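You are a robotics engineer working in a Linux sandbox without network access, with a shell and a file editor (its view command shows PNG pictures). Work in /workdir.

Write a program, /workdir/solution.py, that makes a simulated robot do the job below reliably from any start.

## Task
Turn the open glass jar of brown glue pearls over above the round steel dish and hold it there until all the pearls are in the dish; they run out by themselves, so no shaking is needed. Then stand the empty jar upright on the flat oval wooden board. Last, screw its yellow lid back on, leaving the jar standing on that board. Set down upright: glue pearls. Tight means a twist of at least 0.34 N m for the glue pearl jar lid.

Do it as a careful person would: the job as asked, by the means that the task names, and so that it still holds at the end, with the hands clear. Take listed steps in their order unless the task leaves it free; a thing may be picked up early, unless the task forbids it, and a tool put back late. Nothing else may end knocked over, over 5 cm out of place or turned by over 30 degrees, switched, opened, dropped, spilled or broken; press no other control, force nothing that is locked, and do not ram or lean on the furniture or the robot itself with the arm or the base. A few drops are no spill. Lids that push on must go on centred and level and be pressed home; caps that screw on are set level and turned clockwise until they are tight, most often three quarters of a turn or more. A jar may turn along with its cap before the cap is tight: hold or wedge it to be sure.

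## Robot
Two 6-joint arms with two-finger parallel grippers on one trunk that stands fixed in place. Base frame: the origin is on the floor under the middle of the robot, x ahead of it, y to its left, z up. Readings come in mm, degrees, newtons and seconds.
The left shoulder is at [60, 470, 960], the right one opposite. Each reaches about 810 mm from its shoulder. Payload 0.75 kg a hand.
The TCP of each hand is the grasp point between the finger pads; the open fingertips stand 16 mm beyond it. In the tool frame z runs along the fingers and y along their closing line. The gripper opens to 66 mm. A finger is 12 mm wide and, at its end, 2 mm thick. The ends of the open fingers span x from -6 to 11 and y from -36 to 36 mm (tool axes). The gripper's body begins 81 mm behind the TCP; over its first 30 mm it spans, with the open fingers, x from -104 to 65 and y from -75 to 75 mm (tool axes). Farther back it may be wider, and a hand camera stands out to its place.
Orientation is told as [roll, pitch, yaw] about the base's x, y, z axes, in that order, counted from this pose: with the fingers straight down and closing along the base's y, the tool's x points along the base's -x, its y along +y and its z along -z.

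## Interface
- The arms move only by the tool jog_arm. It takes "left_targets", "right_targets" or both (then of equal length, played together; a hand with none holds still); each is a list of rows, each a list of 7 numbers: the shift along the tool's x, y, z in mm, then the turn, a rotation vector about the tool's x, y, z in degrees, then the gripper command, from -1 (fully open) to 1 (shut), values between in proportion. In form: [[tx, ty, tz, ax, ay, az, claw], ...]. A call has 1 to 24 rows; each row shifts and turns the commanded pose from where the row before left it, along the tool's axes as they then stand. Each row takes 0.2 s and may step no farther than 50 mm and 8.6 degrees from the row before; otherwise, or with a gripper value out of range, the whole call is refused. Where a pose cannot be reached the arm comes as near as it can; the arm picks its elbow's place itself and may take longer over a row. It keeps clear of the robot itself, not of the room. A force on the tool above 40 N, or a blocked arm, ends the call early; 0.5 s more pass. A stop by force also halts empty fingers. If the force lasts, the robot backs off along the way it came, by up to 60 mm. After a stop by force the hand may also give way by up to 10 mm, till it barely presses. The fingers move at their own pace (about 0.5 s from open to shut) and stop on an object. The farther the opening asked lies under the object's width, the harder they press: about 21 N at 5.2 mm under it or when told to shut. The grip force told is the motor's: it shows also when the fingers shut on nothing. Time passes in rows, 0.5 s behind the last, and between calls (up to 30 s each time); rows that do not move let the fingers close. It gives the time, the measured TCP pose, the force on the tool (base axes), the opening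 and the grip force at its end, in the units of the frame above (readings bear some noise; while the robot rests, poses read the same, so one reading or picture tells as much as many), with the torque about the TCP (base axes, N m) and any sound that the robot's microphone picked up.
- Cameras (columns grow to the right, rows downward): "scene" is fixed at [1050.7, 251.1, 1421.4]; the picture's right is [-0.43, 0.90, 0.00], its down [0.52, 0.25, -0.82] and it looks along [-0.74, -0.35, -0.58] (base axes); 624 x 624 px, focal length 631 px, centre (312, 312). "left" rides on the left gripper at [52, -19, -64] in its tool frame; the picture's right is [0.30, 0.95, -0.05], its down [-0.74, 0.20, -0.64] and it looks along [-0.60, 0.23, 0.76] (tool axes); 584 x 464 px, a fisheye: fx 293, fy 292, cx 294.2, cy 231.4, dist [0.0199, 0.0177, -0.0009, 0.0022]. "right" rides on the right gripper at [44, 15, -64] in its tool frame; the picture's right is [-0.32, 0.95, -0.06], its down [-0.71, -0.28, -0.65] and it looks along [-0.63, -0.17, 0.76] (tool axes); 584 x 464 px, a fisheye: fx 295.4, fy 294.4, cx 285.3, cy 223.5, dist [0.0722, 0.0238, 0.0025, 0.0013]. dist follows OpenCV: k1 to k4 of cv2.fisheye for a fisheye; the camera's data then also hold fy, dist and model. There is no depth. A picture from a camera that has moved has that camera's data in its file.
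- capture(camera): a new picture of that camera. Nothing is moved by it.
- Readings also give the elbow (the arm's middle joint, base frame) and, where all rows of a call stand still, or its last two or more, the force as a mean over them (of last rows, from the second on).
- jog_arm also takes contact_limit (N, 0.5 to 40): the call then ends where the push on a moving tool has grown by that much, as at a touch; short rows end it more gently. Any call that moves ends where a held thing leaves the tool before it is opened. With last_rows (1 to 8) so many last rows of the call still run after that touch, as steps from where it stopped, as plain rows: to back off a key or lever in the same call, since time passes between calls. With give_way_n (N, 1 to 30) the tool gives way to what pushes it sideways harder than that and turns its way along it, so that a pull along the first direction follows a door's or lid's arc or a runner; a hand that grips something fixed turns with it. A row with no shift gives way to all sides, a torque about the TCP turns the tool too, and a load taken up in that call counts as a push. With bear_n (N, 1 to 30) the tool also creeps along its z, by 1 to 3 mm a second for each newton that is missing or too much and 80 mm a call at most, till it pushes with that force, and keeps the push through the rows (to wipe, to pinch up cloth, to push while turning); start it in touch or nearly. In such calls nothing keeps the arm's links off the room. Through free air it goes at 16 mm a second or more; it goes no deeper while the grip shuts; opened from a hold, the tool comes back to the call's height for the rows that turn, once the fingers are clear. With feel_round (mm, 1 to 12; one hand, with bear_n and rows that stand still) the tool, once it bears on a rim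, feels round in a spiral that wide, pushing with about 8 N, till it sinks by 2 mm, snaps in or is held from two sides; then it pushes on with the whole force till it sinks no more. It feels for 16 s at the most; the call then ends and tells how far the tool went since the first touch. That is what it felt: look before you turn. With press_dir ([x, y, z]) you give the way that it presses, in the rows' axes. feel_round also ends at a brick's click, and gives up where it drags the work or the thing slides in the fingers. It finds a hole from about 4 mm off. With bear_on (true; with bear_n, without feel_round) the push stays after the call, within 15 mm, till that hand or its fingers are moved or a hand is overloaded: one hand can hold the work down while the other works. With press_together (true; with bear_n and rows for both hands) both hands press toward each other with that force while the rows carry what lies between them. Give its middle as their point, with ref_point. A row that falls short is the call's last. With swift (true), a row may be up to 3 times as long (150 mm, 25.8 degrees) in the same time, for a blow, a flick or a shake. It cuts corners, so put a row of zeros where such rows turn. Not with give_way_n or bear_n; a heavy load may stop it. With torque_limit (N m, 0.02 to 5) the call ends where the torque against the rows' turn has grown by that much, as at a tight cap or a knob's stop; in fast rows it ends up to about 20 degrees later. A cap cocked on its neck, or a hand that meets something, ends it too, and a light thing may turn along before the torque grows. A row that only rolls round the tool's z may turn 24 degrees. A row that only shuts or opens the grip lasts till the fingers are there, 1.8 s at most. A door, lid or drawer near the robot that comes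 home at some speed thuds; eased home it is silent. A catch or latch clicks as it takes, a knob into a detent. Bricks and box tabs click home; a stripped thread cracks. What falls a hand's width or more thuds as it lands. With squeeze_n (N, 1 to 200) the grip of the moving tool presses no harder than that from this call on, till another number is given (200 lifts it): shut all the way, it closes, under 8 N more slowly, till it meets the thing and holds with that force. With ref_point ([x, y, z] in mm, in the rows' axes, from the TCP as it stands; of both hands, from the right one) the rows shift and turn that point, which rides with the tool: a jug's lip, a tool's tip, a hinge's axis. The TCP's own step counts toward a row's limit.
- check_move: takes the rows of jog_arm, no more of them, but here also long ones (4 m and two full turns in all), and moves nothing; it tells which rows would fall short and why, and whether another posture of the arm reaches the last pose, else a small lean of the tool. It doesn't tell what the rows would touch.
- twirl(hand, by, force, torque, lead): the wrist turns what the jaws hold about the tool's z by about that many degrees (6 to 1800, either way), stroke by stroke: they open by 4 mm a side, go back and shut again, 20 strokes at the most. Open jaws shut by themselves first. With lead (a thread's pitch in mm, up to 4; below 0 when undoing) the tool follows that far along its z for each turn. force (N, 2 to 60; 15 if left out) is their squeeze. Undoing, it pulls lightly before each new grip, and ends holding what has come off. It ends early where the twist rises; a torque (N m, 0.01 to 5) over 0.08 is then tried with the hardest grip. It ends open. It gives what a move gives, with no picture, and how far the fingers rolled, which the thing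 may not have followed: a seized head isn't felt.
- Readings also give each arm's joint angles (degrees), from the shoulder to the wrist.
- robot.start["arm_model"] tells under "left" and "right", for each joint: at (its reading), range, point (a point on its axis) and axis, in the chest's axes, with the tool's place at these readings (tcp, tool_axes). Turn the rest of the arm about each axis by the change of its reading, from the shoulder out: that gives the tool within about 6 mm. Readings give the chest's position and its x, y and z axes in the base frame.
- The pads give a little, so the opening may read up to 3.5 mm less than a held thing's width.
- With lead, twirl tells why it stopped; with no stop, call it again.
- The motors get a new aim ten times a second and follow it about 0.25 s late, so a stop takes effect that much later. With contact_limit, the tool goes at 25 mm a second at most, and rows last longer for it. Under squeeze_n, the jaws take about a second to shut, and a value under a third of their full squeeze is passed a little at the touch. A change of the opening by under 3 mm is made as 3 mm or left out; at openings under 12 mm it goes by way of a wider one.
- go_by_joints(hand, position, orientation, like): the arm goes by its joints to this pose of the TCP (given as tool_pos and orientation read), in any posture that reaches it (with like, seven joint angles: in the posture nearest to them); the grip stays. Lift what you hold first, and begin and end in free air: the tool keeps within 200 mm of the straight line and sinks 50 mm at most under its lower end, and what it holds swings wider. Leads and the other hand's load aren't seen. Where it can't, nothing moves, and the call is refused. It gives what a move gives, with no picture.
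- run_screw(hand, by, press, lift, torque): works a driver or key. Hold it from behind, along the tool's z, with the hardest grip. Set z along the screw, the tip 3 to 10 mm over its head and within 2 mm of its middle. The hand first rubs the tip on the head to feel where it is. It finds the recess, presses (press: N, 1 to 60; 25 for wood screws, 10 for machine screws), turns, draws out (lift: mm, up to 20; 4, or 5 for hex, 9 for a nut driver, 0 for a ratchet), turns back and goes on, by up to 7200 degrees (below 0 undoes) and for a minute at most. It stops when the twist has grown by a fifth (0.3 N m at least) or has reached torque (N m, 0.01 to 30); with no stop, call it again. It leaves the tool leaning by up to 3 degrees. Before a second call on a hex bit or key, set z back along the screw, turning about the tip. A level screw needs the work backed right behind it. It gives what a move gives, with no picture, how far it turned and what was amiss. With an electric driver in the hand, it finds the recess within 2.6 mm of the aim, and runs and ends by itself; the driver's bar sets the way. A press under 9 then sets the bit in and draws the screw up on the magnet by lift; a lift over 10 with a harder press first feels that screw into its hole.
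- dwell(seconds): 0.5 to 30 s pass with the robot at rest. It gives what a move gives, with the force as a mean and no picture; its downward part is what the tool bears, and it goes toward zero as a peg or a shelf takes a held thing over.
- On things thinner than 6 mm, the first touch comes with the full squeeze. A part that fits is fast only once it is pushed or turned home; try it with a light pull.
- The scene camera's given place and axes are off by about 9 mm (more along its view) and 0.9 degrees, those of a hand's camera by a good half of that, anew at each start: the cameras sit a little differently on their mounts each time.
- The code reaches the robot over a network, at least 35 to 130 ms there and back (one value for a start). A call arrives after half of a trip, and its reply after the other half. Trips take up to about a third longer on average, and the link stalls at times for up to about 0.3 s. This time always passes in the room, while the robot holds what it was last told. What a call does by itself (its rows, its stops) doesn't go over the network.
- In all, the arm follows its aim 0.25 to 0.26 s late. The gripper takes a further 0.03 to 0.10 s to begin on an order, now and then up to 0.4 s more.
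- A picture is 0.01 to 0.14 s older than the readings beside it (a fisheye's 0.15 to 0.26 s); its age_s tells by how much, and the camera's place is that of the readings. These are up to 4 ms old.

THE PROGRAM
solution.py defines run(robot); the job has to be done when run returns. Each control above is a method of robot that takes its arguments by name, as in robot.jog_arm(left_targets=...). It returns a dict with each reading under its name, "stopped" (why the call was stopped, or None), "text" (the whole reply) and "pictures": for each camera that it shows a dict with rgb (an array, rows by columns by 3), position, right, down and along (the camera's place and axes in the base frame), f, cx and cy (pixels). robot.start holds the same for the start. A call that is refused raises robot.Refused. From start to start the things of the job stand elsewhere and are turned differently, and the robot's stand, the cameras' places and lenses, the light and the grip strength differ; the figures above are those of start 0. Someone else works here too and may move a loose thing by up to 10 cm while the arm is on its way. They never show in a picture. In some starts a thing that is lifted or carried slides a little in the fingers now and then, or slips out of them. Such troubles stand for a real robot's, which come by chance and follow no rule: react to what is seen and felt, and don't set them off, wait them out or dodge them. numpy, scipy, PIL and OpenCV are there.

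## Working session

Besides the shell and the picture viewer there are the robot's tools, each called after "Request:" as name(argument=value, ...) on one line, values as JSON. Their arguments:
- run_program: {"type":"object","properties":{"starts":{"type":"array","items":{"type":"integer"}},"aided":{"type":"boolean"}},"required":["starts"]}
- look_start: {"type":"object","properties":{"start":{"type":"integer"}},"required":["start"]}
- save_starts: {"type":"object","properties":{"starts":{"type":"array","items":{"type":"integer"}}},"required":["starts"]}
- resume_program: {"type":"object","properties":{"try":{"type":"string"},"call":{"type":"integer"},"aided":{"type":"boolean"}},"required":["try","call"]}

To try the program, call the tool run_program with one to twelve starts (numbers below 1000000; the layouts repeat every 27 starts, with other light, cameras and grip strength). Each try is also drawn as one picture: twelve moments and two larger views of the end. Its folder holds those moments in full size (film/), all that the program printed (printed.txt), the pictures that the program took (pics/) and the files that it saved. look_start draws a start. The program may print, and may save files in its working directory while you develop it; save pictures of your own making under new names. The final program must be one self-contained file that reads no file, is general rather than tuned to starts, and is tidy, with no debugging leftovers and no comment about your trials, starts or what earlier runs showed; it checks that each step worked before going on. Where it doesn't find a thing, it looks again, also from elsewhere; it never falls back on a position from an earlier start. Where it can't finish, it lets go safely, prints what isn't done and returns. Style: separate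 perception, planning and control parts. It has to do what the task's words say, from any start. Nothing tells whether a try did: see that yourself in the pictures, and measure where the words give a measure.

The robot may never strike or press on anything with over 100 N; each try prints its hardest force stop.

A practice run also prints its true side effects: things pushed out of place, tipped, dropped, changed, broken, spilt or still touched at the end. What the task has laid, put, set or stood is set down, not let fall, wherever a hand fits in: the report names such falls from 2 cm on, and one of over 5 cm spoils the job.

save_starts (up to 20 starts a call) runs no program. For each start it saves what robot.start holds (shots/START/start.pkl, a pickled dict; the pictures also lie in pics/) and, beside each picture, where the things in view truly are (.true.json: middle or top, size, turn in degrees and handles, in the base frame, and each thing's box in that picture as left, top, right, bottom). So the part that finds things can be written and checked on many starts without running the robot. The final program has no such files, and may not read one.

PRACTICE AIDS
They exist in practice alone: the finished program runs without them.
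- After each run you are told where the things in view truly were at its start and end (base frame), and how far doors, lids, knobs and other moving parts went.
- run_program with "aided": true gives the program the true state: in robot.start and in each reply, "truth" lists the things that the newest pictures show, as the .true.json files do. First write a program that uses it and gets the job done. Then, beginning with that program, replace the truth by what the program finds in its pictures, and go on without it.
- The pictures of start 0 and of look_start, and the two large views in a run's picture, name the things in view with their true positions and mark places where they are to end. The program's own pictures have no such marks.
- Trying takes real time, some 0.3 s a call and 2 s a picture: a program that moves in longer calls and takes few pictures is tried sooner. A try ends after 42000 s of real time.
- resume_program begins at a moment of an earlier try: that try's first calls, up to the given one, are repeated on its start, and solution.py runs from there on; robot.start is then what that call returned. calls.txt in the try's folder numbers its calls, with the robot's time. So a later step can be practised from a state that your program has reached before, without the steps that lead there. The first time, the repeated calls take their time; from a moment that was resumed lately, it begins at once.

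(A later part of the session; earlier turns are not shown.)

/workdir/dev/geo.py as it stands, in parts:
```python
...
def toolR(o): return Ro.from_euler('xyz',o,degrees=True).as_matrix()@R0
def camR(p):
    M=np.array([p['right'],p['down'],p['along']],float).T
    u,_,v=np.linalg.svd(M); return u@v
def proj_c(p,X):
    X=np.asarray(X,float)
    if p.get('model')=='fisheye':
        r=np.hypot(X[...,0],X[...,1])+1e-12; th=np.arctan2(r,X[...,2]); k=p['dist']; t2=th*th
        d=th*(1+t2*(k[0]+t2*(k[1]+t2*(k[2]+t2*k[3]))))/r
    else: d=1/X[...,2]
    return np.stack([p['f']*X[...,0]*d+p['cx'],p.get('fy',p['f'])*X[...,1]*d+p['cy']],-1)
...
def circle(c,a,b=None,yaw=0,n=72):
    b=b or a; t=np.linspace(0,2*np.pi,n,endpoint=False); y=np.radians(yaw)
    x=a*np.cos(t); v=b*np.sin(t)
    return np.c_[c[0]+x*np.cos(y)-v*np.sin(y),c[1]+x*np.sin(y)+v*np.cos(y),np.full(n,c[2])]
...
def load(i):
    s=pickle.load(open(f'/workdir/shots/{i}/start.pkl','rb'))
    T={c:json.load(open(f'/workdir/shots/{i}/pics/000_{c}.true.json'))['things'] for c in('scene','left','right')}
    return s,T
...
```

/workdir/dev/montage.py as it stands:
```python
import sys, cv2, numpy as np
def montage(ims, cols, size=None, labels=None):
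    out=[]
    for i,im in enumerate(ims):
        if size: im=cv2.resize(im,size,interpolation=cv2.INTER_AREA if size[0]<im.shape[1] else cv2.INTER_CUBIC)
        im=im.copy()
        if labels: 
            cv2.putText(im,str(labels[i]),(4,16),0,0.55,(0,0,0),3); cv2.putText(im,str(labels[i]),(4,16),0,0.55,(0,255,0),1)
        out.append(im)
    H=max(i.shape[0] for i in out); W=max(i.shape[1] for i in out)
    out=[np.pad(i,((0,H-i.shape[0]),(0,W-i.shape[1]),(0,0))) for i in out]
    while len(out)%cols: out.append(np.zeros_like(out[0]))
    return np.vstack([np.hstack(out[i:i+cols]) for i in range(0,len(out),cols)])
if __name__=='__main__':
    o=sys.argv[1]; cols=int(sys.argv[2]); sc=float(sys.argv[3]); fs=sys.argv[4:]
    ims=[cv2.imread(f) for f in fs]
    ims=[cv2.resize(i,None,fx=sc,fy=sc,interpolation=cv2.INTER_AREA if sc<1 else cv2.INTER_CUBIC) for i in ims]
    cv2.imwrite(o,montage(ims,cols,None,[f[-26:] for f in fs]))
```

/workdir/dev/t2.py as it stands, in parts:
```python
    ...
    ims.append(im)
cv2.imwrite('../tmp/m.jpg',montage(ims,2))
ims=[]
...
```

Request:
run_program(starts=[0], aided=true)

```text
start 0: the program ran to its end; ended at 49 s after 61 calls; force stops 0; side effects: none; picture: runs/004_start0/film.png
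truly, at the start (base frame, mm): glue pearl jar middle [410.0, -47.0, 853.0], turned -23.0 degrees; screw dish middle [639.0, -199.0, 822.0], turned 100.0 degrees; oval beech plaque middle [561.0, 28.0, 815.0], turned 80.0 degrees; glue pearl jar lid middle [525.0, 217.0, 811.0], turned -51.0 degrees
truly, at the end (base frame, mm): glue pearl jar middle [410.0, -47.0, 853.0], turned -23.0 degrees; screw dish middle [639.0, -199.0, 822.0], turned 100.0 degrees; oval beech plaque middle [561.0, 28.0, 815.0], turned 80.0 degrees; glue pearl jar lid middle [525.0, 217.0, 811.0], turned -51.0 degrees; turner wax stick middle [703.0, -41.0, 814.0], turned 80.0 degrees; crepe rubber cleaning stick middle [682.0, 299.0, 821.0], turned 101.0 degrees
 -0.02] 66.0 0.1 None []
42.7 [374.9, -133.1, 1034.3] [-1.4, 1.3, -0.1] [-3.0, -3.1, -9.1] [0.22, -0.31, -0.04] 66.0 0.1 None []
43.6 [374.8, -133.3, 1036.1] [-1.4, 1.4, -0.1] [-5.2, -5.4, -9.0] [0.24, -0.33, -0.03] 66.0 0.2 None []
44.4 [374.7, -133.4, 1036.3] [-1.4, 1.4, -0.1] [-0.6, 0.9, -7.6] [0.27, -0.31, -0.05] 66.0 0.0 None []
45.2 [374.6, -133.6, 1038.2] [-1.5, 1.4, -0.1] [-3.8, -3.1, -9.7] [0.23, -0.33, -0.03] 66.0 0.1 None []
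{'stopped': None, 'text': 'right hand would fall short: row 2 (row 2: joint 2 at its end (1 is at the shoulder); short by 121.0 mm and 0.0 degrees; no clear posture reaches the last pose from here)', 'right hand would fall short': 'row 2 (row 2: joint 2 at its end (1 is at the shoulder); short by 121.0 mm and 0.0 degrees; no clear posture reaches the last pose from here)', 'truth': [{'name': 'glue pearl jar', 'centre': [410.0, -47.0, 853.0], 'size': [72.0, 72.0, 98.0], 'yaw': -23.0, 'tilt': 0, 'foot_top_z': [804.0, 902.0]}, {'name': 'screw dish', 'centre': [639.0, -199.0, 822.0], 'size': [110.0, 107.0, 36.0], 'yaw': 100.0, 'tilt': 0, 'foot_top_z': [804.0, 840.0]}, {'name': 'oval beech plaque', 'centre': [561.0, 28.0, 815.0], 'size': [150.0, 100.0, 22.0], 'yaw': 80.0, 'tilt': 0, 'foot_top_z': [804.0, 826.0]}, {'name': 'glue pearl jar lid', 'centre': [525.0, 217.0, 811.0], 'size': [61.0, 61.0, 15.0], 'yaw': -51.0, 'tilt': 0, 'foot_top_z': [804.0, 819.0]}, {'name': 'turner wax stick', 'centre': [703.0, -41.0, 814.0], 'size': [100.0, 24.0, 20.0], 'yaw': 80.0, 'tilt': 0, 'foot_top_z': [804.0, 824.0]}, {'name': 'crepe rubber cleaning stick', 'centre': [682.0, 299.0, 821.0], 'size': [180.0, 36.0, 35.0], 'yaw': 101.0, 'tilt': 0, 'foot_top_z': [804.0, 839.0]}], 'pictures': {}}
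48.1 [401.8, -150.2, 985.8] [-0.5, -57.9, 45.1] [11.5, 10.1, -0.8] [-0.33, 0.13, -0.15] 66.0 0.0 None []
t: 48.1
left_tool_pos: [374.9, 130.3, 1031.2]
left_orientation: [0.0, 0.0, -0.1]
left_force: [-1.4, 0.7, 3.9]
left_torque: [0.11, -0.06, 0.02]
left_opening: 66.0
left_grasp_force: 0.1
left_joint angles: [47.1, 21.1, 0.0, 66.6, 0.1, 92.4, 47.0]
left_elbow: [171.0, 350.1, 1219.0]
right_tool_pos: [401.8, -150.2, 985.8]
right_orientation: [-0.5, -57.9, 45.1]
right_force: [11.5, 10.1, -0.8]
right_torque: [-0.33, 0.13, -0.15]
right_opening: 66.0
right_grasp_force: 0.0
right_joint angles: [42.3, -1.6, 0.0, 126.0, -39.1, -2.9, 37.6]
right_elbow: [98.1, -436.1, 1261.9]
chest position: [0.1, -0.1, 959.9]
chest axes: [[1.0, 0.0, 0.0], [0.0, 1.0, 0.0], [0.0, 0.0, 1.0]]
```

```bash
cd /workdir; sed -n 9,62p runs/004_start0/printed.txt | cut -c1-130
```

```text
7.7 [374.4, -135.2, 1057.5] [-0.3, 0.0, -0.1] [0.1, 1.3, 5.4] [-0.27, 0.23, -0.06] 66.0 0.0 None []
9.2 [375.3, -135.3, 1056.5] [-0.1, 0.1, -0.1] [4.0, 5.4, 8.0] [-0.33, 0.22, -0.04] 43.1 0.1 None []
10.8 [375.5, -135.5, 1056.5] [-0.1, 0.0, -0.1] [0.7, 0.3, 4.1] [0.04, 0.14, 0.04] 20.1 0.0 None []
12.3 [375.1, -135.1, 1056.1] [0.0, 0.1, -0.1] [5.3, 5.4, 8.6] [-0.36, 0.22, -0.04] 0.0 16.5 None []
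14.5 [374.6, -135.6, 1056.4] [-0.2, 0.3, -0.1] [3.7, 3.3, 3.0] [-0.26, 0.32, 0.0] 66.0 0.0 None []
taken ['stopped', 'text', 'taken', 'truth', 'pictures']
axis 0
15.7 [373.9, -134.4, 1055.3] [-0.1, 0.2, -0.1] [-0.9, -1.5, 1.3] [0.21, -0.07, 0.06] 66.0 0.1 None []
16.5 [373.3, -134.3, 1054.9] [-0.2, 0.2, -0.1] [4.8, 5.6, 7.3] [0.1, 0.07, 0.06] 66.0 0.0 None []
17.4 [370.5, -133.2, 1052.0] [-0.5, 0.5, -0.1] [8.8, 8.3, 8.5] [-0.25, 0.23, 0.0] 66.0 0.0 None []
18.3 [370.1, -133.4, 1049.2] [-0.6, 0.6, 0.0] [10.2, 10.4, 8.0] [-0.33, 0.24, 0.02] 66.0 0.0 None []
19.1 [369.5, -132.7, 1048.9] [-0.7, 0.6, 0.0] [8.2, 7.9, 6.0] [-0.23, 0.13, 0.03] 66.0 0.0 None []
20.0 [368.2, -132.8, 1047.1] [-0.8, 0.8, 0.0] [13.1, 12.1, 8.2] [-0.35, 0.23, 0.01] 66.0 0.1 None []
20.8 [368.2, -132.8, 1047.1] [-0.8, 0.8, 0.0] [3.2, 2.2, 0.9] [-0.13, 0.05, 0.03] 66.0 0.1 None []
21.6 [368.2, -132.7, 1047.1] [-0.8, 0.8, 0.0] [-2.5, -2.3, -3.5] [-0.06, -0.06, 0.02] 66.0 0.0 None []
22.5 [368.4, -132.9, 1047.1] [-0.8, 0.8, -0.1] [-6.5, -6.6, -6.3] [0.06, -0.09, -0.06] 66.0 0.1 None []
23.3 [370.1, -134.1, 1047.1] [-0.8, 0.8, -0.1] [-7.8, -6.9, -6.0] [-0.12, 0.05, -0.04] 66.0 0.1 None []
24.1 [371.1, -133.3, 1050.6] [-0.5, 0.4, -0.1] [-13.4, -13.3, -10.5] [0.25, -0.33, -0.05] 66.0 0.0 None []
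25.0 [372.7, -133.9, 1051.9] [-0.4, 0.3, -0.1] [-14.3, -14.5, -10.5] [0.25, -0.33, -0.07] 66.0 0.0 None []
axis 1
25.8 [373.2, -133.4, 1052.3] [-0.3, 0.3, -0.1] [-15.0, -16.6, -10.6] [0.26, -0.33, -0.01] 66.0 0.0 None []
26.7 [373.9, -133.0, 1052.5] [-0.3, 0.3, -0.1] [-15.4, -16.3, -10.5] [0.24, -0.31, -0.02] 66.0 0.1 None []
27.5 [373.5, -132.2, 1052.0] [-0.4, 0.4, 0.0] [-13.1, -14.5, -9.7] [0.03, -0.15, 0.03] 66.0 0.0 None []
28.4 [373.7, -130.5, 1051.9] [-0.3, 0.3, 0.0] [-15.7, -17.1, -11.3] [0.28, -0.31, 0.0] 66.0 0.1 None []
29.2 [374.3, -129.0, 1051.8] [-0.3, 0.3, 0.0] [-14.1, -17.0, -11.4] [0.26, -0.31, 0.04] 66.0 0.1 None []
30.1 [374.2, -127.8, 1051.9] [-0.3, 0.3, 0.0] [-15.0, -16.7, -9.9] [0.21, -0.24, -0.03] 66.0 0.0 None []
31.0 [374.0, -127.5, 1051.5] [-0.4, 0.4, 0.0] [-9.1, -9.9, -5.6] [0.07, -0.14, -0.03] 66.0 0.0 None []
31.8 [374.0, -127.5, 1051.5] [-0.4, 0.4, 0.0] [-0.7, -0.6, 1.4] [-0.12, 0.03, -0.01] 66.0 0.1 None []
32.6 [374.0, -128.1, 1050.5] [-0.5, 0.5, -0.1] [7.5, 9.4, 7.8] [-0.34, 0.22, -0.04] 66.0 0.1 None []
33.5 [374.6, -129.8, 1047.6] [-0.7, 0.7, -0.1] [10.6, 10.5, 8.0] [-0.35, 0.22, -0.01] 66.0 0.1 None []
34.3 [374.9, -130.6, 1046.8] [-0.9, 0.8, -0.1] [11.3, 13.1, 8.7] [-0.37, 0.21, -0.04] 66.0 0.0 None []
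35.2 [375.5, -132.3, 1043.9] [-1.1, 1.0, -0.1] [11.8, 15.0, 7.3] [-0.32, 0.24, -0.02] 66.0 0.0 None []
axis 2
36.0 [375.5, -132.4, 1041.9] [-1.1, 1.1, -0.1] [14.1, 15.6, 8.9] [-0.32, 0.22, 0.01] 66.0 0.0 None []
36.8 [375.8, -132.1, 1041.8] [-1.0, 1.0, -0.1] [11.8, 13.8, 7.3] [-0.31, 0.22, -0.02] 66.0 0.0 None []
37.7 [376.0, -131.9, 1041.4] [-1.0, 0.9, -0.1] [10.9, 12.0, 6.6] [-0.34, 0.23, -0.02] 66.0 0.0 None []
38.5 [375.9, -132.1, 1038.6] [-1.1, 1.0, -0.1] [13.9, 15.0, 8.2] [-0.34, 0.19, -0.03] 66.0 0.1 None []
39.4 [376.0, -131.8, 1037.6] [-1.0, 1.0, -0.1] [12.3, 14.1, 7.9] [-0.34, 0.24, -0.04] 66.0 0.1 None []
40.2 [375.5, -132.1, 1034.3] [-1.2, 1.1, -0.1] [13.3, 15.3, 7.9] [-0.36, 0.23, -0.03] 66.0 0.1 None []
41.1 [375.5, -132.1, 1034.3] [-1.2, 1.1, -0.1] [6.2, 5.6, 1.3] [-0.06, -0.03, 0.0] 66.0 0.0 None []
41.9 [375.6, -132.1, 1034.3] [-1.2, 1.1, -0.1] [2.1, 3.5, -2.3] [0.15, -0.25, -0.02] 66.0 0.1 None []
42.7 [374.9, -133.1, 1034.3] [-1.4, 1.3, -0.1] [-3.0, -3.1, -9.1] [0.22, -0.31, -0.04] 66.0 0.1 None []
43.6 [374.8, -133.3, 1036.1] [-1.4, 1.4, -0.1] [-5.2, -5.4, -9.0] [0.24, -0.33, -0.03] 66.0 0.2 None []
44.4 [374.7, -133.4, 1036.3] [-1.4, 1.4, -0.1] [-0.6, 0.9, -7.6] [0.27, -0.31, -0.05] 66.0 0.0 None []
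45.2 [374.6, -133.6, 1038.2] [-1.5, 1.4, -0.1] [-3.8, -3.1, -9.7] [0.23, -0.33, -0.03] 66.0 0.1 None []
{'stopped': None, 'text': 'right hand would fall short: row 2 (row 2: joint 2 at its end (1 is at the shoulder); short by 121.0 mm
48.1 [401.8, -150.2, 985.8] [-0.5, -57.9, 45.1] [11.5, 10.1, -0.8] [-0.33, 0.13, -0.15] 66.0 0.0 None []
t: 48.1
left_tool_pos: [374.9, 130.3, 1031.2]
left_orientation: [0.0, 0.0, -0.1]
left_force: [-1.4, 0.7, 3.9]
left_torque: [0.11, -0.06, 0.02]
left_opening: 66.0
left_grasp_force: 0.1
```

```bash
cd /workdir/dev; cat >> geo.py <<'E'
IDX=[0,1,3,4,5,6]
def rot(v): return cv2.Rodrigues(np.asarray(v,float))[0]
def rotvec(R): return Ro.from_matrix(R).as_rotvec()
class Kin:
    def __init__(s,start,h):
        m=start['arm_model'][h]; c=np.array([0,0,960.])
        s.q0=np.array(m['at'])[IDX]; s.ax=np.array(m['axis'])[IDX]; s.ax/=np.linalg.norm(s.ax,axis=1)[:,None]
        s.pt=np.array(m['point'])[IDX]+c; s.rng=np.array(m['range'])[IDX]; s.p0=np.array(m['tcp'])+c
        u,_,v=np.linalg.svd(np.array(m['tool_axes']).T); s.R0=u@v
    def fk(s,q,jac=False):
        R=np.eye(3); t=np.zeros(3); A=[];P=[]
        for a,p,d in zip(s.ax,s.pt,np.radians(q-s.q0)):
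            A.append(R@a); P.append(R@p+t)
            Q=rot(a*d); t=R@(p-Q@p)+t; R=R@Q
        p=R@s.p0+t; R=R@s.R0
        if not jac: return p,R
        A=np.array(A);P=np.array(P)
        return p,R,np.vstack([np.cross(A,p-P).T,A.T])
    def ik(s,p,R,q):
        q=np.array(q,float)
        for i in range(50):
            pp,RR,J=s.fk(q,True); J[3:]*=200
            e=np.r_[p-pp,200*rotvec(R@RR.T)]
            if np.abs(e).max()<1e-3: break
            q+=np.degrees(np.clip(np.linalg.solve(J.T@J+1e-1*np.eye(6),J.T@e),-.3,.3))
        return q
def loadlog(run): return pickle.load(open(f'/workdir/runs/{run}/log.pkl','rb'))
E
cat > t3.py <<'E'
from geo import *
L=loadlog('004_start0'); s=L[0][2]; h='right'; K=Kin(s,h)
p=np.array(s[h+'_tool_pos']); R=toolR(s[h+'_orientation'])
for n,k,r in L[1:]:
    if n=='jog_arm':
        for row in k.get(h+'_targets',[]):
            p=p+R@row[:3]; R=R@rot(np.radians(row[3:6]))
    elif n=='go_by_joints': p=np.array(k['position'],float); R=toolR(k['orientation'])
    else: continue
    q=np.array(r[h+'_joint angles'])[IDX]; pm=np.array(r[h+'_tool_pos']); Rm=toolR(r[h+'_orientation'])
    qm=K.ik(pm,Rm,q); qc=K.ik(p,R,q); pf,Rf,J=K.fk(q,True)
    J[:3]/=1000; tau=J.T@np.r_[r[h+'_force'],r[h+'_torque']]
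    print(pf-pm,qc-qm,-tau)
E
python3 t3.py
```

```text
[ 0.26 -0.52  0.13] [-0.04 -0.    0.    0.14 -0.04  0.  ] [ 0.24 -1.75 -3.55  0.06 -1.92  0.02]
[ 0.26 -0.52  0.13] [-0.04 -0.    0.    0.14 -0.04  0.  ] [ 0.27 -1.97 -3.68  0.07 -1.93  0.01]
[ 0.26 -0.52  0.13] [-0.04 -0.    0.    0.14 -0.04  0.  ] [ 0.12 -1.43 -3.49 -0.03 -2.04  0.03]
[ 0.26 -0.52  0.13] [-0.04 -0.    0.    0.14 -0.04  0.  ] [ 0.04 -1.92 -3.85 -0.06 -2.12  0.03]
[-0.2   0.23  0.25] [ 0.06  0.8   0.38 -0.05 -0.54 -0.04] [-0.14  2.65  2.72 -0.08  0.59 -0.04]
[-0.28  0.23 -0.65] [ 0.14  0.66  0.46  0.02 -0.55  0.04] [-0.31  2.03  1.41 -0.14 -0.16 -0.06]
[ 0.02 -0.23 -0.17] [ 0.32  0.63  0.32 -0.19 -0.3   0.2 ] [-0.32  2.64  3.07 -0.09  0.94 -0.04]
[-0.18 -0.03 -0.17] [ 0.33  0.69  0.23 -0.12 -0.2   0.21] [ 0.1   1.75  1.26 -0.07  0.07  0.04]
[ 0.01 -0.14 -0.29] [ 0.32  0.7   0.13 -0.26 -0.12  0.18] [ 0.11  2.82  3.38  0.12  1.09 -0.04]
[ 0.03 -0.15 -0.59] [ 0.32  0.62  0.31 -0.27 -0.5   0.18] [ 0.2   0.5   1.29  0.03  0.57 -0.  ]
[-0.11  0.09 -0.53] [ 0.29  0.43  0.39 -0.26 -0.25  0.15] [ 0.11  0.96  0.31 -0.03 -0.14  0.06]
[-0.04  0.09 -0.65] [ 0.33  0.22  0.63 -0.19 -0.35  0.21] [-0.2   2.68  3.4  -0.19  1.49  0.06]
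[ 0.25 -0.18 -0.33] [ 0.13 -0.03  0.46 -0.21 -0.35  0.  ] [ 0.38  2.45  4.19  0.17  2.05 -0.  ]
[ 0.4  -0.25 -0.65] [ 0.25 -0.21  0.21 -0.21 -0.05  0.22] [0.18 1.97 4.44 0.13 2.48 0.02]
[ 0.3  -0.53  0.45] [ 0.24 -0.53  0.63 -0.14 -0.24  0.23] [0.28 1.47 3.45 0.19 1.99 0.03]
[ 0.45 -0.51  0.19] [ 0.3  -0.67  0.5  -0.22 -0.17  0.28] [0.67 1.78 5.06 0.36 3.1  0.01]
[ 0.45 -0.51  0.19] [ 0.17 -0.44  0.14 -0.23 -0.05  0.14] [ 0.37 -0.05  0.79  0.22  0.62  0.03]
[ 0.55 -0.5  -0.61] [ 0.02 -0.22 -0.19 -0.23  0.07 -0.  ] [-0.15 -1.31 -1.62  0.03 -0.66  0.02]
[ 0.35 -0.3  -0.61] [-0.08  0.02 -0.56 -0.23  0.2  -0.2 ] [-0.09 -1.97 -3.35 -0.03 -1.72 -0.06]
[-0.18 -0.18 -0.61] [ 0.04  0.2  -0.84 -0.23  0.29 -0.09] [-0.44 -1.97 -3.68 -0.16 -2.16 -0.04]
[-0.   0.3 -0.5] [-0.12  0.47 -0.57 -0.14  0.25 -0.23] [-0.33 -2.71 -5.89 -0.09 -3.34 -0.05]
[ 0.28 -0.6  -0.24] [-0.06  0.64 -0.59 -0.13  0.23 -0.17] [-0.19 -2.54 -6.11 -0.03 -3.64 -0.07]
[ 0.29 -0.56 -0.41] [ 0.1   0.79 -0.73 -0.2   0.31 -0.02] [ 0.17 -2.4  -6.46  0.13 -4.04 -0.01]
[ 0.43 -0.05 -0.42] [ 0.26  0.86 -0.81 -0.2   0.31  0.13] [-0.05 -2.39 -6.44  0.04 -4.08 -0.02]
[ 0.12 -0.44 -0.73] [ 0.28  0.95 -1.05 -0.2   0.32  0.25] [ 0.1  -2.56 -5.99  0.14 -3.76  0.03]
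[ 0.4  -0.44 -0.46] [ 0.28  1.01 -1.16 -0.2   0.51  0.25] [ 0.05 -2.68 -6.77  0.06 -4.2  -0.  ]
[ 0.23 -0.29  0.33] [ 0.33  0.92 -1.03 -0.19  0.48  0.3 ] [ 0.5  -2.85 -6.59  0.28 -3.99  0.04]
[ 0.29 -0.33  0.16] [ 0.34  0.99 -1.13 -0.19  0.5   0.32] [ 0.15 -2.22 -6.28  0.09 -4.15 -0.03]
[-0.1  -0.08  0.56] [ 0.18  0.59 -0.58 -0.2   0.21  0.15] [ 0.02 -1.22 -3.71  0.06 -2.53 -0.03]
[-0.1  -0.08  0.56] [ 0.06  0.32 -0.15 -0.2   0.06  0.03] [-0.04  0.63  0.16  0.04 -0.29 -0.01]
[ 0.34 -0.19  0.53] [-0.02  0.06  0.05 -0.21 -0.03 -0.14] [-0.35  2.13  3.88 -0.09  1.98 -0.04]
[ 0.23 -0.35  0.32] [ 0.06 -0.16 -0.17 -0.22  0.12 -0.06] [ 0.31  1.99  4.45  0.2   2.54 -0.01]
[ 0.12 -0.53  0.09] [ 0.   -0.49  0.19 -0.16 -0.12 -0.11] [-0.26  2.11  5.06 -0.03  3.   -0.04]
[ 0.17 -0.5   0.41] [ 0.08 -0.72 -0.02 -0.17  0.04 -0.04] [-0.74  1.37  5.   -0.28  3.36 -0.02]
[ 0.06 -0.52  0.34] [ 0.12 -0.76 -0.06 -0.24  0.04 -0.  ] [-0.18  2.    5.86 -0.02  3.77  0.01]
[ 0.24 -0.31  0.42] [ 0.11 -0.78  0.25 -0.24 -0.1  -0.  ] [-0.36  1.51  4.91 -0.11  3.21 -0.02]
[ 0.31 -0.22  0.29] [ 0.08 -0.82  0.53 -0.16 -0.26 -0.03] [-0.09  1.33  4.35  0.02  2.8  -0.02]
[ 0.32 -0.12  0.49] [ 0.09 -0.87  0.35 -0.17 -0.18 -0.02] [-0.02  1.8   5.64  0.08  3.67 -0.03]
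[ 0.27 -0.36  0.44] [ 0.11 -0.89  0.48 -0.24 -0.22 -0.01] [-0.26  1.78  5.23 -0.07  3.28 -0.04]
[ 0.47 -0.38  0.1 ] [ 0.06 -0.92  0.17 -0.17 -0.1  -0.05] [-0.32  1.73  5.57 -0.07  3.58 -0.03]
[ 0.47 -0.38  0.1 ] [ 0.06 -0.88 -0.17 -0.17  0.21 -0.05] [ 0.32 -0.04  1.86  0.2   1.63 -0.  ]
[ 0.37 -0.38  0.1 ] [ 0.07 -0.87 -0.48 -0.17  0.51 -0.04] [-0.38 -1.08  0.33 -0.09  1.09 -0.02]
[ 0.36 -0.15  0.14] [ 0.09 -0.78 -0.92 -0.18  0.57 -0.01] [ 0.01 -3.5  -3.07  0.06 -0.43 -0.04]
[ 0.36 -0.05  0.43] [ 0.13 -0.77 -0.87 -0.25  0.45  0.02] [-0.02 -3.18 -3.57  0.06 -1.04 -0.03]
[ 0.22 -0.2   0.24] [ 0.13 -0.7  -1.23 -0.25  0.73  0.02] [-0.44 -3.11 -1.77 -0.16  0.51 -0.05]
[-0.02 -0.37  0.44] [ 0.11 -0.7  -1.16 -0.19  0.59  0.01] [-0.27 -3.69 -3.3  -0.04 -0.51 -0.03]
[-0.06 -0.27 -0.04] [-0.05 -1.75  0.26 -0.06 -0.79  0.15] [ 0.37 -1.09  3.57 -0.01  0.69  0.04]
```

```bash
cd /workdir/dev; cat > fing.py <<'E'
from geo import *
from montage import montage
from scipy.optimize import least_squares
from scipy.ndimage import map_coordinates, distance_transform_edt as edt
D=[]
def add(p,r,h,key):
    R=toolR(r[h+'_orientation']); t=np.array(r[h+'_tool_pos'])
    g=cv2.GaussianBlur(p['rgb'].max(2).astype(np.float32),(0,0),0.8)
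    m=g<115; sd=(edt(~m)-edt(m)).astype(np.float32)
    D.append(dict(p=p,g=g,sd=sd,w=r[h+'_opening'],Rc=R.T@camR(p),tc=R.T@(p['position']-t),key=key))
for i in range(40):
    s,T=load(i)
    for h in('left','right'): add(s['pictures'][h],s,h,(i,h))
def model(g,w):
    xb,xa,zt,th,xb2,xa2,ya2,yb2,y0=g
    out=[]
    for s in(-1,1):
        V=np.array([[xb2,yb2,-30],[xb,y0,zt],[xa,y0,zt],[xa,th,zt],[xa2,ya2,-20]]); V[:,1]=s*(V[:,1]+w/2)
        for a,b,n,m in((0,1,12,.04),(1,2,6,.2),(3,4,12,.06)):
            u=np.linspace(m,1-m,n)[:,None]; P=V[a]+u*(V[b]-V[a]); d=(V[b]-V[a])*s; out.append(np.c_[P,np.tile(d/np.linalg.norm(d),(n,1))])
    return np.vstack(out)
def pr(d,e,X): return proj_c(d['p'],(X-d['tc']-e[:3])@(rot(np.radians(e[3:]))@d['Rc']))
def normals(d,e,M):
    uv=pr(d,e,M[:,:3]); t=pr(d,e,M[:,:3]+M[:,3:]*.1)-uv; t/=np.linalg.norm(t,axis=1)[:,None]
    return uv,np.c_[-t[:,1],t[:,0]]
def samp(im,uv): return map_coordinates(im,[uv[...,1],uv[...,0]],order=1,mode='nearest')
def measure(d,e,g,L):
    uv,n=normals(d,e,model(g,d['w'])); o=np.arange(-L,L+.01,.5)
    P=samp(d['g'],uv[:,None]+n[:,None]*o[None,:,None]); G=(P[:,2:]-P[:,:-2]); k=G[:,1:-1].argmax(1)+1; i=np.arange(len(k))
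    a,b,c=G[i,k-1],G[i,k],G[i,k+1]; off=o[k+1]+.5*np.clip(.5*(a-c)/(a-2*b+c-1e-6),-1,1)
    return uv+n*off[:,None],n,(b>12)*1.
g=np.array([-6,6,16,2,-16,16,18,0,0.])
import itertools
grid=np.array(list(itertools.product(np.arange(-12,12.1,2),repeat=3)))
for rnd in range(3):
  for d in D:
    M=model(g,d['w']); uv,n=normals(d,np.zeros(6),M)
    U=proj_c(d['p'],(M[None,:,:3]-d['tc']-grid[:,None])@d['Rc'])
    gg=np.minimum(d['g'],150)
    sc=sum((samp(gg,U+n*k)-samp(gg,U-n*k)).mean(1) for k in(3,7)); e=np.r_[grid[sc.argmax()],0,0,0]
    d['e']=e
  for L in(10,6,3):
    for d in D:
        d['m']=measure(d,d['e'],g,L)
    def res(d,e,g):
        q,n,w=d['m']; return np.r_[((pr(d,e,model(g,d['w'])[:,:3])-q)*n).sum(1)*w/.5,e[:3]/3,e[3:]/.35]
    for it in range(4):
        H=np.diag([1,1,1,1,1,1,1,1e6,1e6])*1e-1; b=np.zeros(9); st=[]
        for d in D:
            r=res(d,d['e'],g); Je=np.array([(res(d,d['e']+1e-3*v,g)-r)/1e-3 for v in np.eye(6)]).T; Jg=np.array([(res(d,d['e'],g+1e-3*v)-r)/1e-3 for v in np.eye(9)]).T
            W=1/(1+(r/(L*.6))**2); W[-6:]=1
            A=np.linalg.inv(Je.T*W@Je); B=Je.T*W@Jg; be=Je.T*W@r
            H+=Jg.T*W@Jg-B.T@A@B; b+=Jg.T*W@r-B.T@A@be; st.append((A,B,be)); d['r']=r[:-6]*.5
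        dg=-np.linalg.solve(H,b); g=g+dg
        for d,(A,B,be) in zip(D,st): d['e']=d['e']-A@(be+B@dg)
    E=np.array([d['e'] for d in D])
    print(L,g,np.median([np.median(abs(d['r'])) for d in D]),E.mean(0),E.std(0))
print(np.array([np.mean((abs(d['r'])<1)*d['m'][2]) for d in D]))
print('cam frame std',np.array([np.r_[d['e'][:3]@d['Rc'],d['e'][3:]@d['Rc']] for d in D]).std(0))
ims=[]
for d in D[14:18]:
    im=d['p']['rgb'][...,::-1].copy()
    for u in pr(d,d['e'],model(g,d['w'])[:,:3]): cv2.circle(im,tuple(np.round(u).astype(int)),1,(0,0,255),-1)
    ims.append(im)
cv2.imwrite('../tmp/m.jpg',montage(ims,2))
E
time python3 fing.py
```

```text
10 [-4.33 10.56 17.51  3.98 -7.98 22.6  14.23 -0.    0.  ] 0.0 [-0.   -0.31  3.61 -0.01  0.04  0.13] [9.47 8.61 7.88 0.77 0.96 0.51]
6 [-5.46 11.94 12.09  0.33 -6.1  22.73  8.43 -0.01  0.  ] 0.0 [ 0.   -0.26  0.04  0.06 -0.    0.02] [9.52 8.28 6.94 0.43 0.64 0.44]
3 [-5.19 12.88 11.63 -3.21 -4.76 24.07  4.36 -0.01  0.  ] 0.0 [-0.   -0.01 -0.16 -0.01 -0.   -0.01] [8.98 7.62 5.62 0.25 0.32 0.38]
10 [-0.62 17.15 11.87 -5.16  0.94 28.08  3.3  -0.01 -0.  ] 0.0 [-0.    0.27  4.26 -0.01  0.03 -0.02] [5.74 9.66 7.75 0.87 1.13 0.54]
6 [ 0.31 18.52  4.88 -5.84  1.55 26.46  1.18 -0.01 -0.  ] 0.0 [ 0.    0.45 -0.76 -0.05 -0.01  0.02] [5.84 8.88 6.8  0.52 0.77 0.47]
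3 [ 1.79 19.69  2.86 -6.85  2.5  27.02 -0.17 -0.01 -0.  ] 0.0 [-0.    0.28 -0.4  -0.04 -0.01  0.01] [5.4  8.   5.52 0.27 0.48 0.24]
10 [  4.77  22.87   6.   -10.34   6.39  30.77  -1.21  -0.01  -0.01] 0.0 [-0.01  0.14  6.05  0.02  0.03  0.1 ] [7.43 7.8  8.54 0.88 1.14 0.52]
6 [ 5.7  23.44 -1.8  -9.51  6.55 29.35 -5.26 -0.01 -0.01] 0.0 [ 0.    0.13 -0.85 -0.   -0.01  0.07] [6.84 7.05 7.51 0.47 0.76 0.43]
3 [  6.83  24.34  -0.48 -11.3    7.53  30.39  -5.76  -0.01  -0.01] 0.0 [-0.    0.51 -0.45 -0.03 -0.    0.03] [6.1  6.46 6.16 0.28 0.52 0.37]
[0.47 0.4  0.32 0.22 0.08 0.07 0.15 0.17 0.05 0.13 0.12 0.07 0.38 0.17 0.2  0.2  0.25 0.23 0.08 0.2  0.15 0.08 0.2  0.15 0.25 0.13 0.17 0.27 0.3  0.13 0.15 0.17 0.1  0.15 0.12 0.25 0.08 0.15 0.23
 0.17 0.07 0.05 0.15 0.03 0.1  0.08 0.08 0.08 0.08 0.12 0.32 0.13 0.15 0.12 0.32 0.17 0.1  0.18 0.15 0.05 0.1  0.15 0.13 0.15 0.03 0.25 0.1  0.32 0.22 0.18 0.07 0.18 0.12 0.23 0.1  0.22 0.15 0.13
 0.07 0.22]
cam frame std [5.59 7.05 5.95 0.48 0.31 0.39]
real	0m13.601s
user	0m13.149s
sys	0m0.551s
```

View /workdir/tmp/m.jpg

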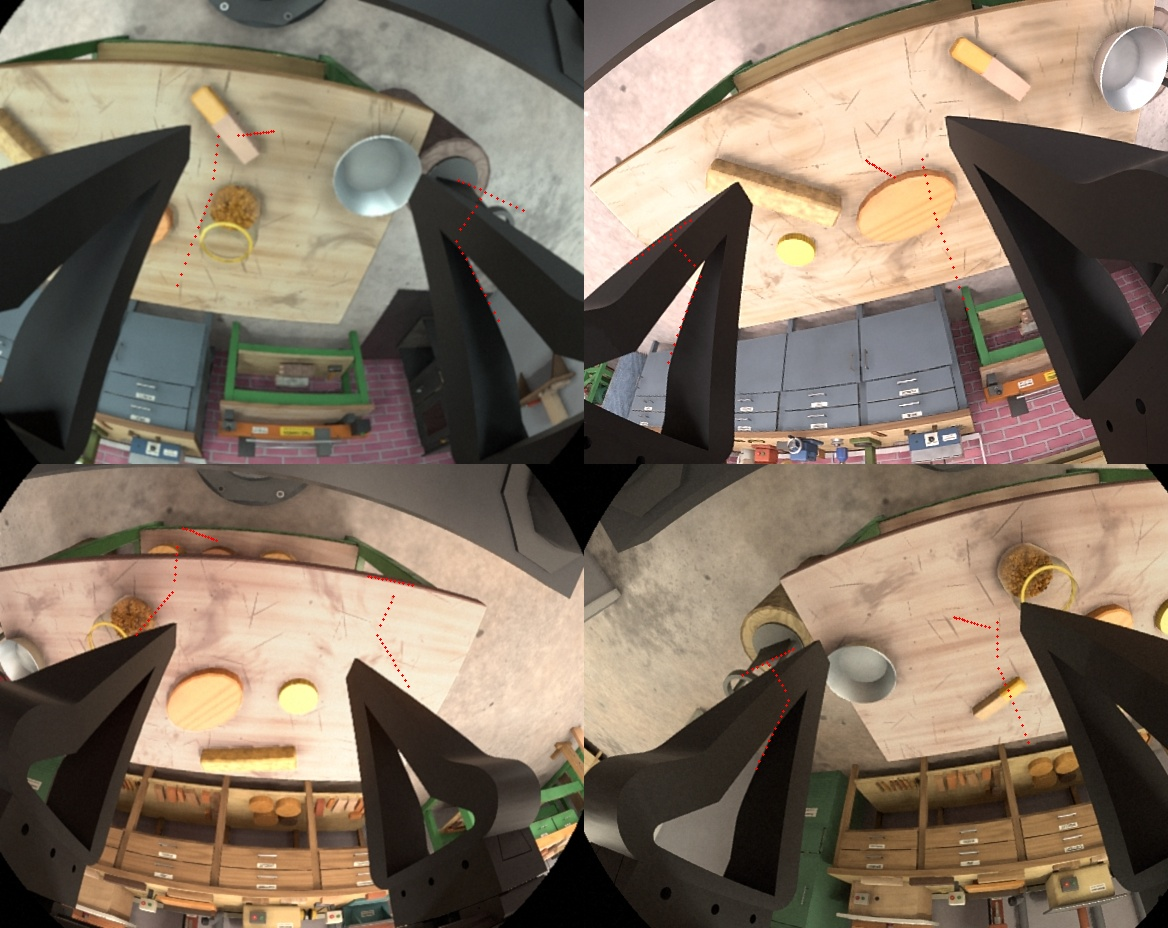

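```bash
cd /workdir/dev; sed -i 's/d=(V\[b\]-V\[a\])\*s;/d=-(V[b]-V[a])*s;/' fing.py; python3 fing.py | tail -9
```

```text
6 [-1.07 10.04 16.42 -2.39 -9.31 19.08  8.64  0.11 -0.11] 0.17453197758018546 [-0.    0.34  0.26 -0.1  -0.    0.02] [3.98 4.22 5.27 1.44 0.53 0.4 ]
3 [-1.01 10.25 15.43 -2.82 -9.14 18.82  8.52  0.13 -0.13] 0.17430572756355406 [-0.    0.33 -0.61 -0.11 -0.01  0.02] [4.03 4.05 5.25 1.29 0.46 0.33]
10 [-0.89 10.14 19.33 -2.32 -9.86 20.    9.24  0.15 -0.15] 0.1803985230941988 [ 0.    0.3   3.24 -0.11  0.04 -0.  ] [4.   4.13 5.28 1.37 0.51 0.37]
6 [-0.97 10.07 16.07 -2.3  -9.4  19.    8.7   0.18 -0.18] 0.1592669664190462 [-0.    0.32  0.08 -0.11 -0.01  0.01] [3.99 4.19 5.26 1.4  0.52 0.39]
3 [-0.91 10.24 15.11 -2.64 -9.24 18.74  8.6   0.2  -0.2 ] 0.16888938168798925 [-0.    0.34 -0.75 -0.1  -0.01  0.02] [4.03 4.02 5.24 1.25 0.45 0.33]
[0.8  0.78 0.93 0.97 0.97 0.97 0.95 0.97 0.97 0.88 0.95 0.85 0.98 0.9  0.75 0.97 0.95 0.87 0.95 0.97 0.9  0.95 0.93 0.82 0.92 0.97 0.97 0.78 0.95 0.8  0.93 0.73 0.97 0.82 0.97 0.93 0.78 0.9  0.97
 0.93 0.93 0.93 0.87 0.92 0.95 0.93 0.95 0.87 0.92 0.95 0.95 0.93 0.97 0.93 0.97 0.83 0.9  0.88 0.97 0.93 0.97 0.95 0.93 0.95 0.9  0.95 0.9  0.87 0.83 0.97 0.87 0.95 0.93 0.98 0.85 0.97 0.95 0.88
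 0.85 0.9 ]
cam frame std [3.71 2.81 6.15 0.46 1.07 0.67]
```

View /workdir/tmp/m.jpg

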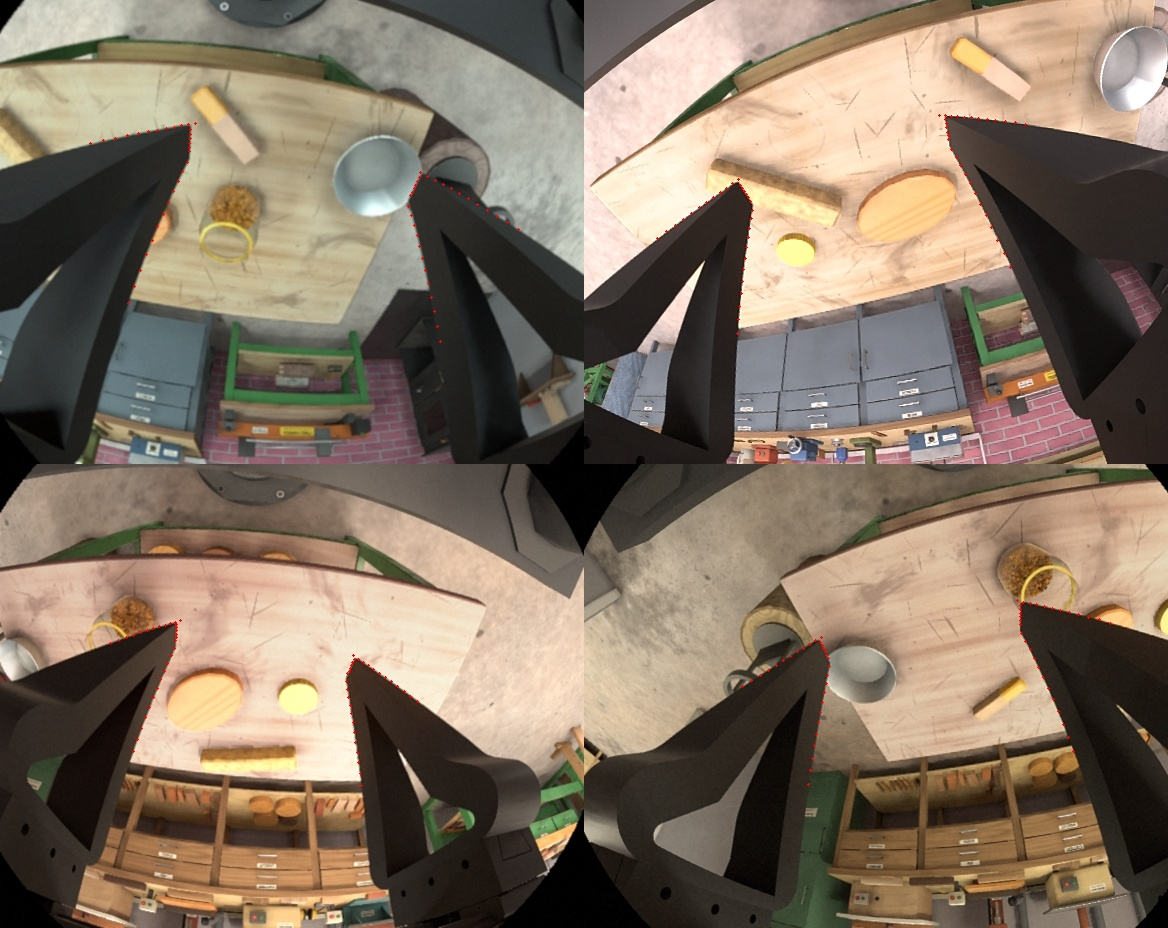

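```bash
cd /workdir/dev; cat > t4.py <<'E'
from geo import *
from montage import montage
L=loadlog('004_start0'); ims=[]
for n,k,r in L:
    if n=='capture':
        p=r['pictures'][k['camera']]; ims.append((255*(p['rgb'][:464,:584,::-1]/255.)**0.6).astype(np.uint8))
cv2.imwrite('../tmp/m.jpg',montage(ims[4:8]+ims[10:12],3))
E
python3 t4.py
```

```text
(no output)
```

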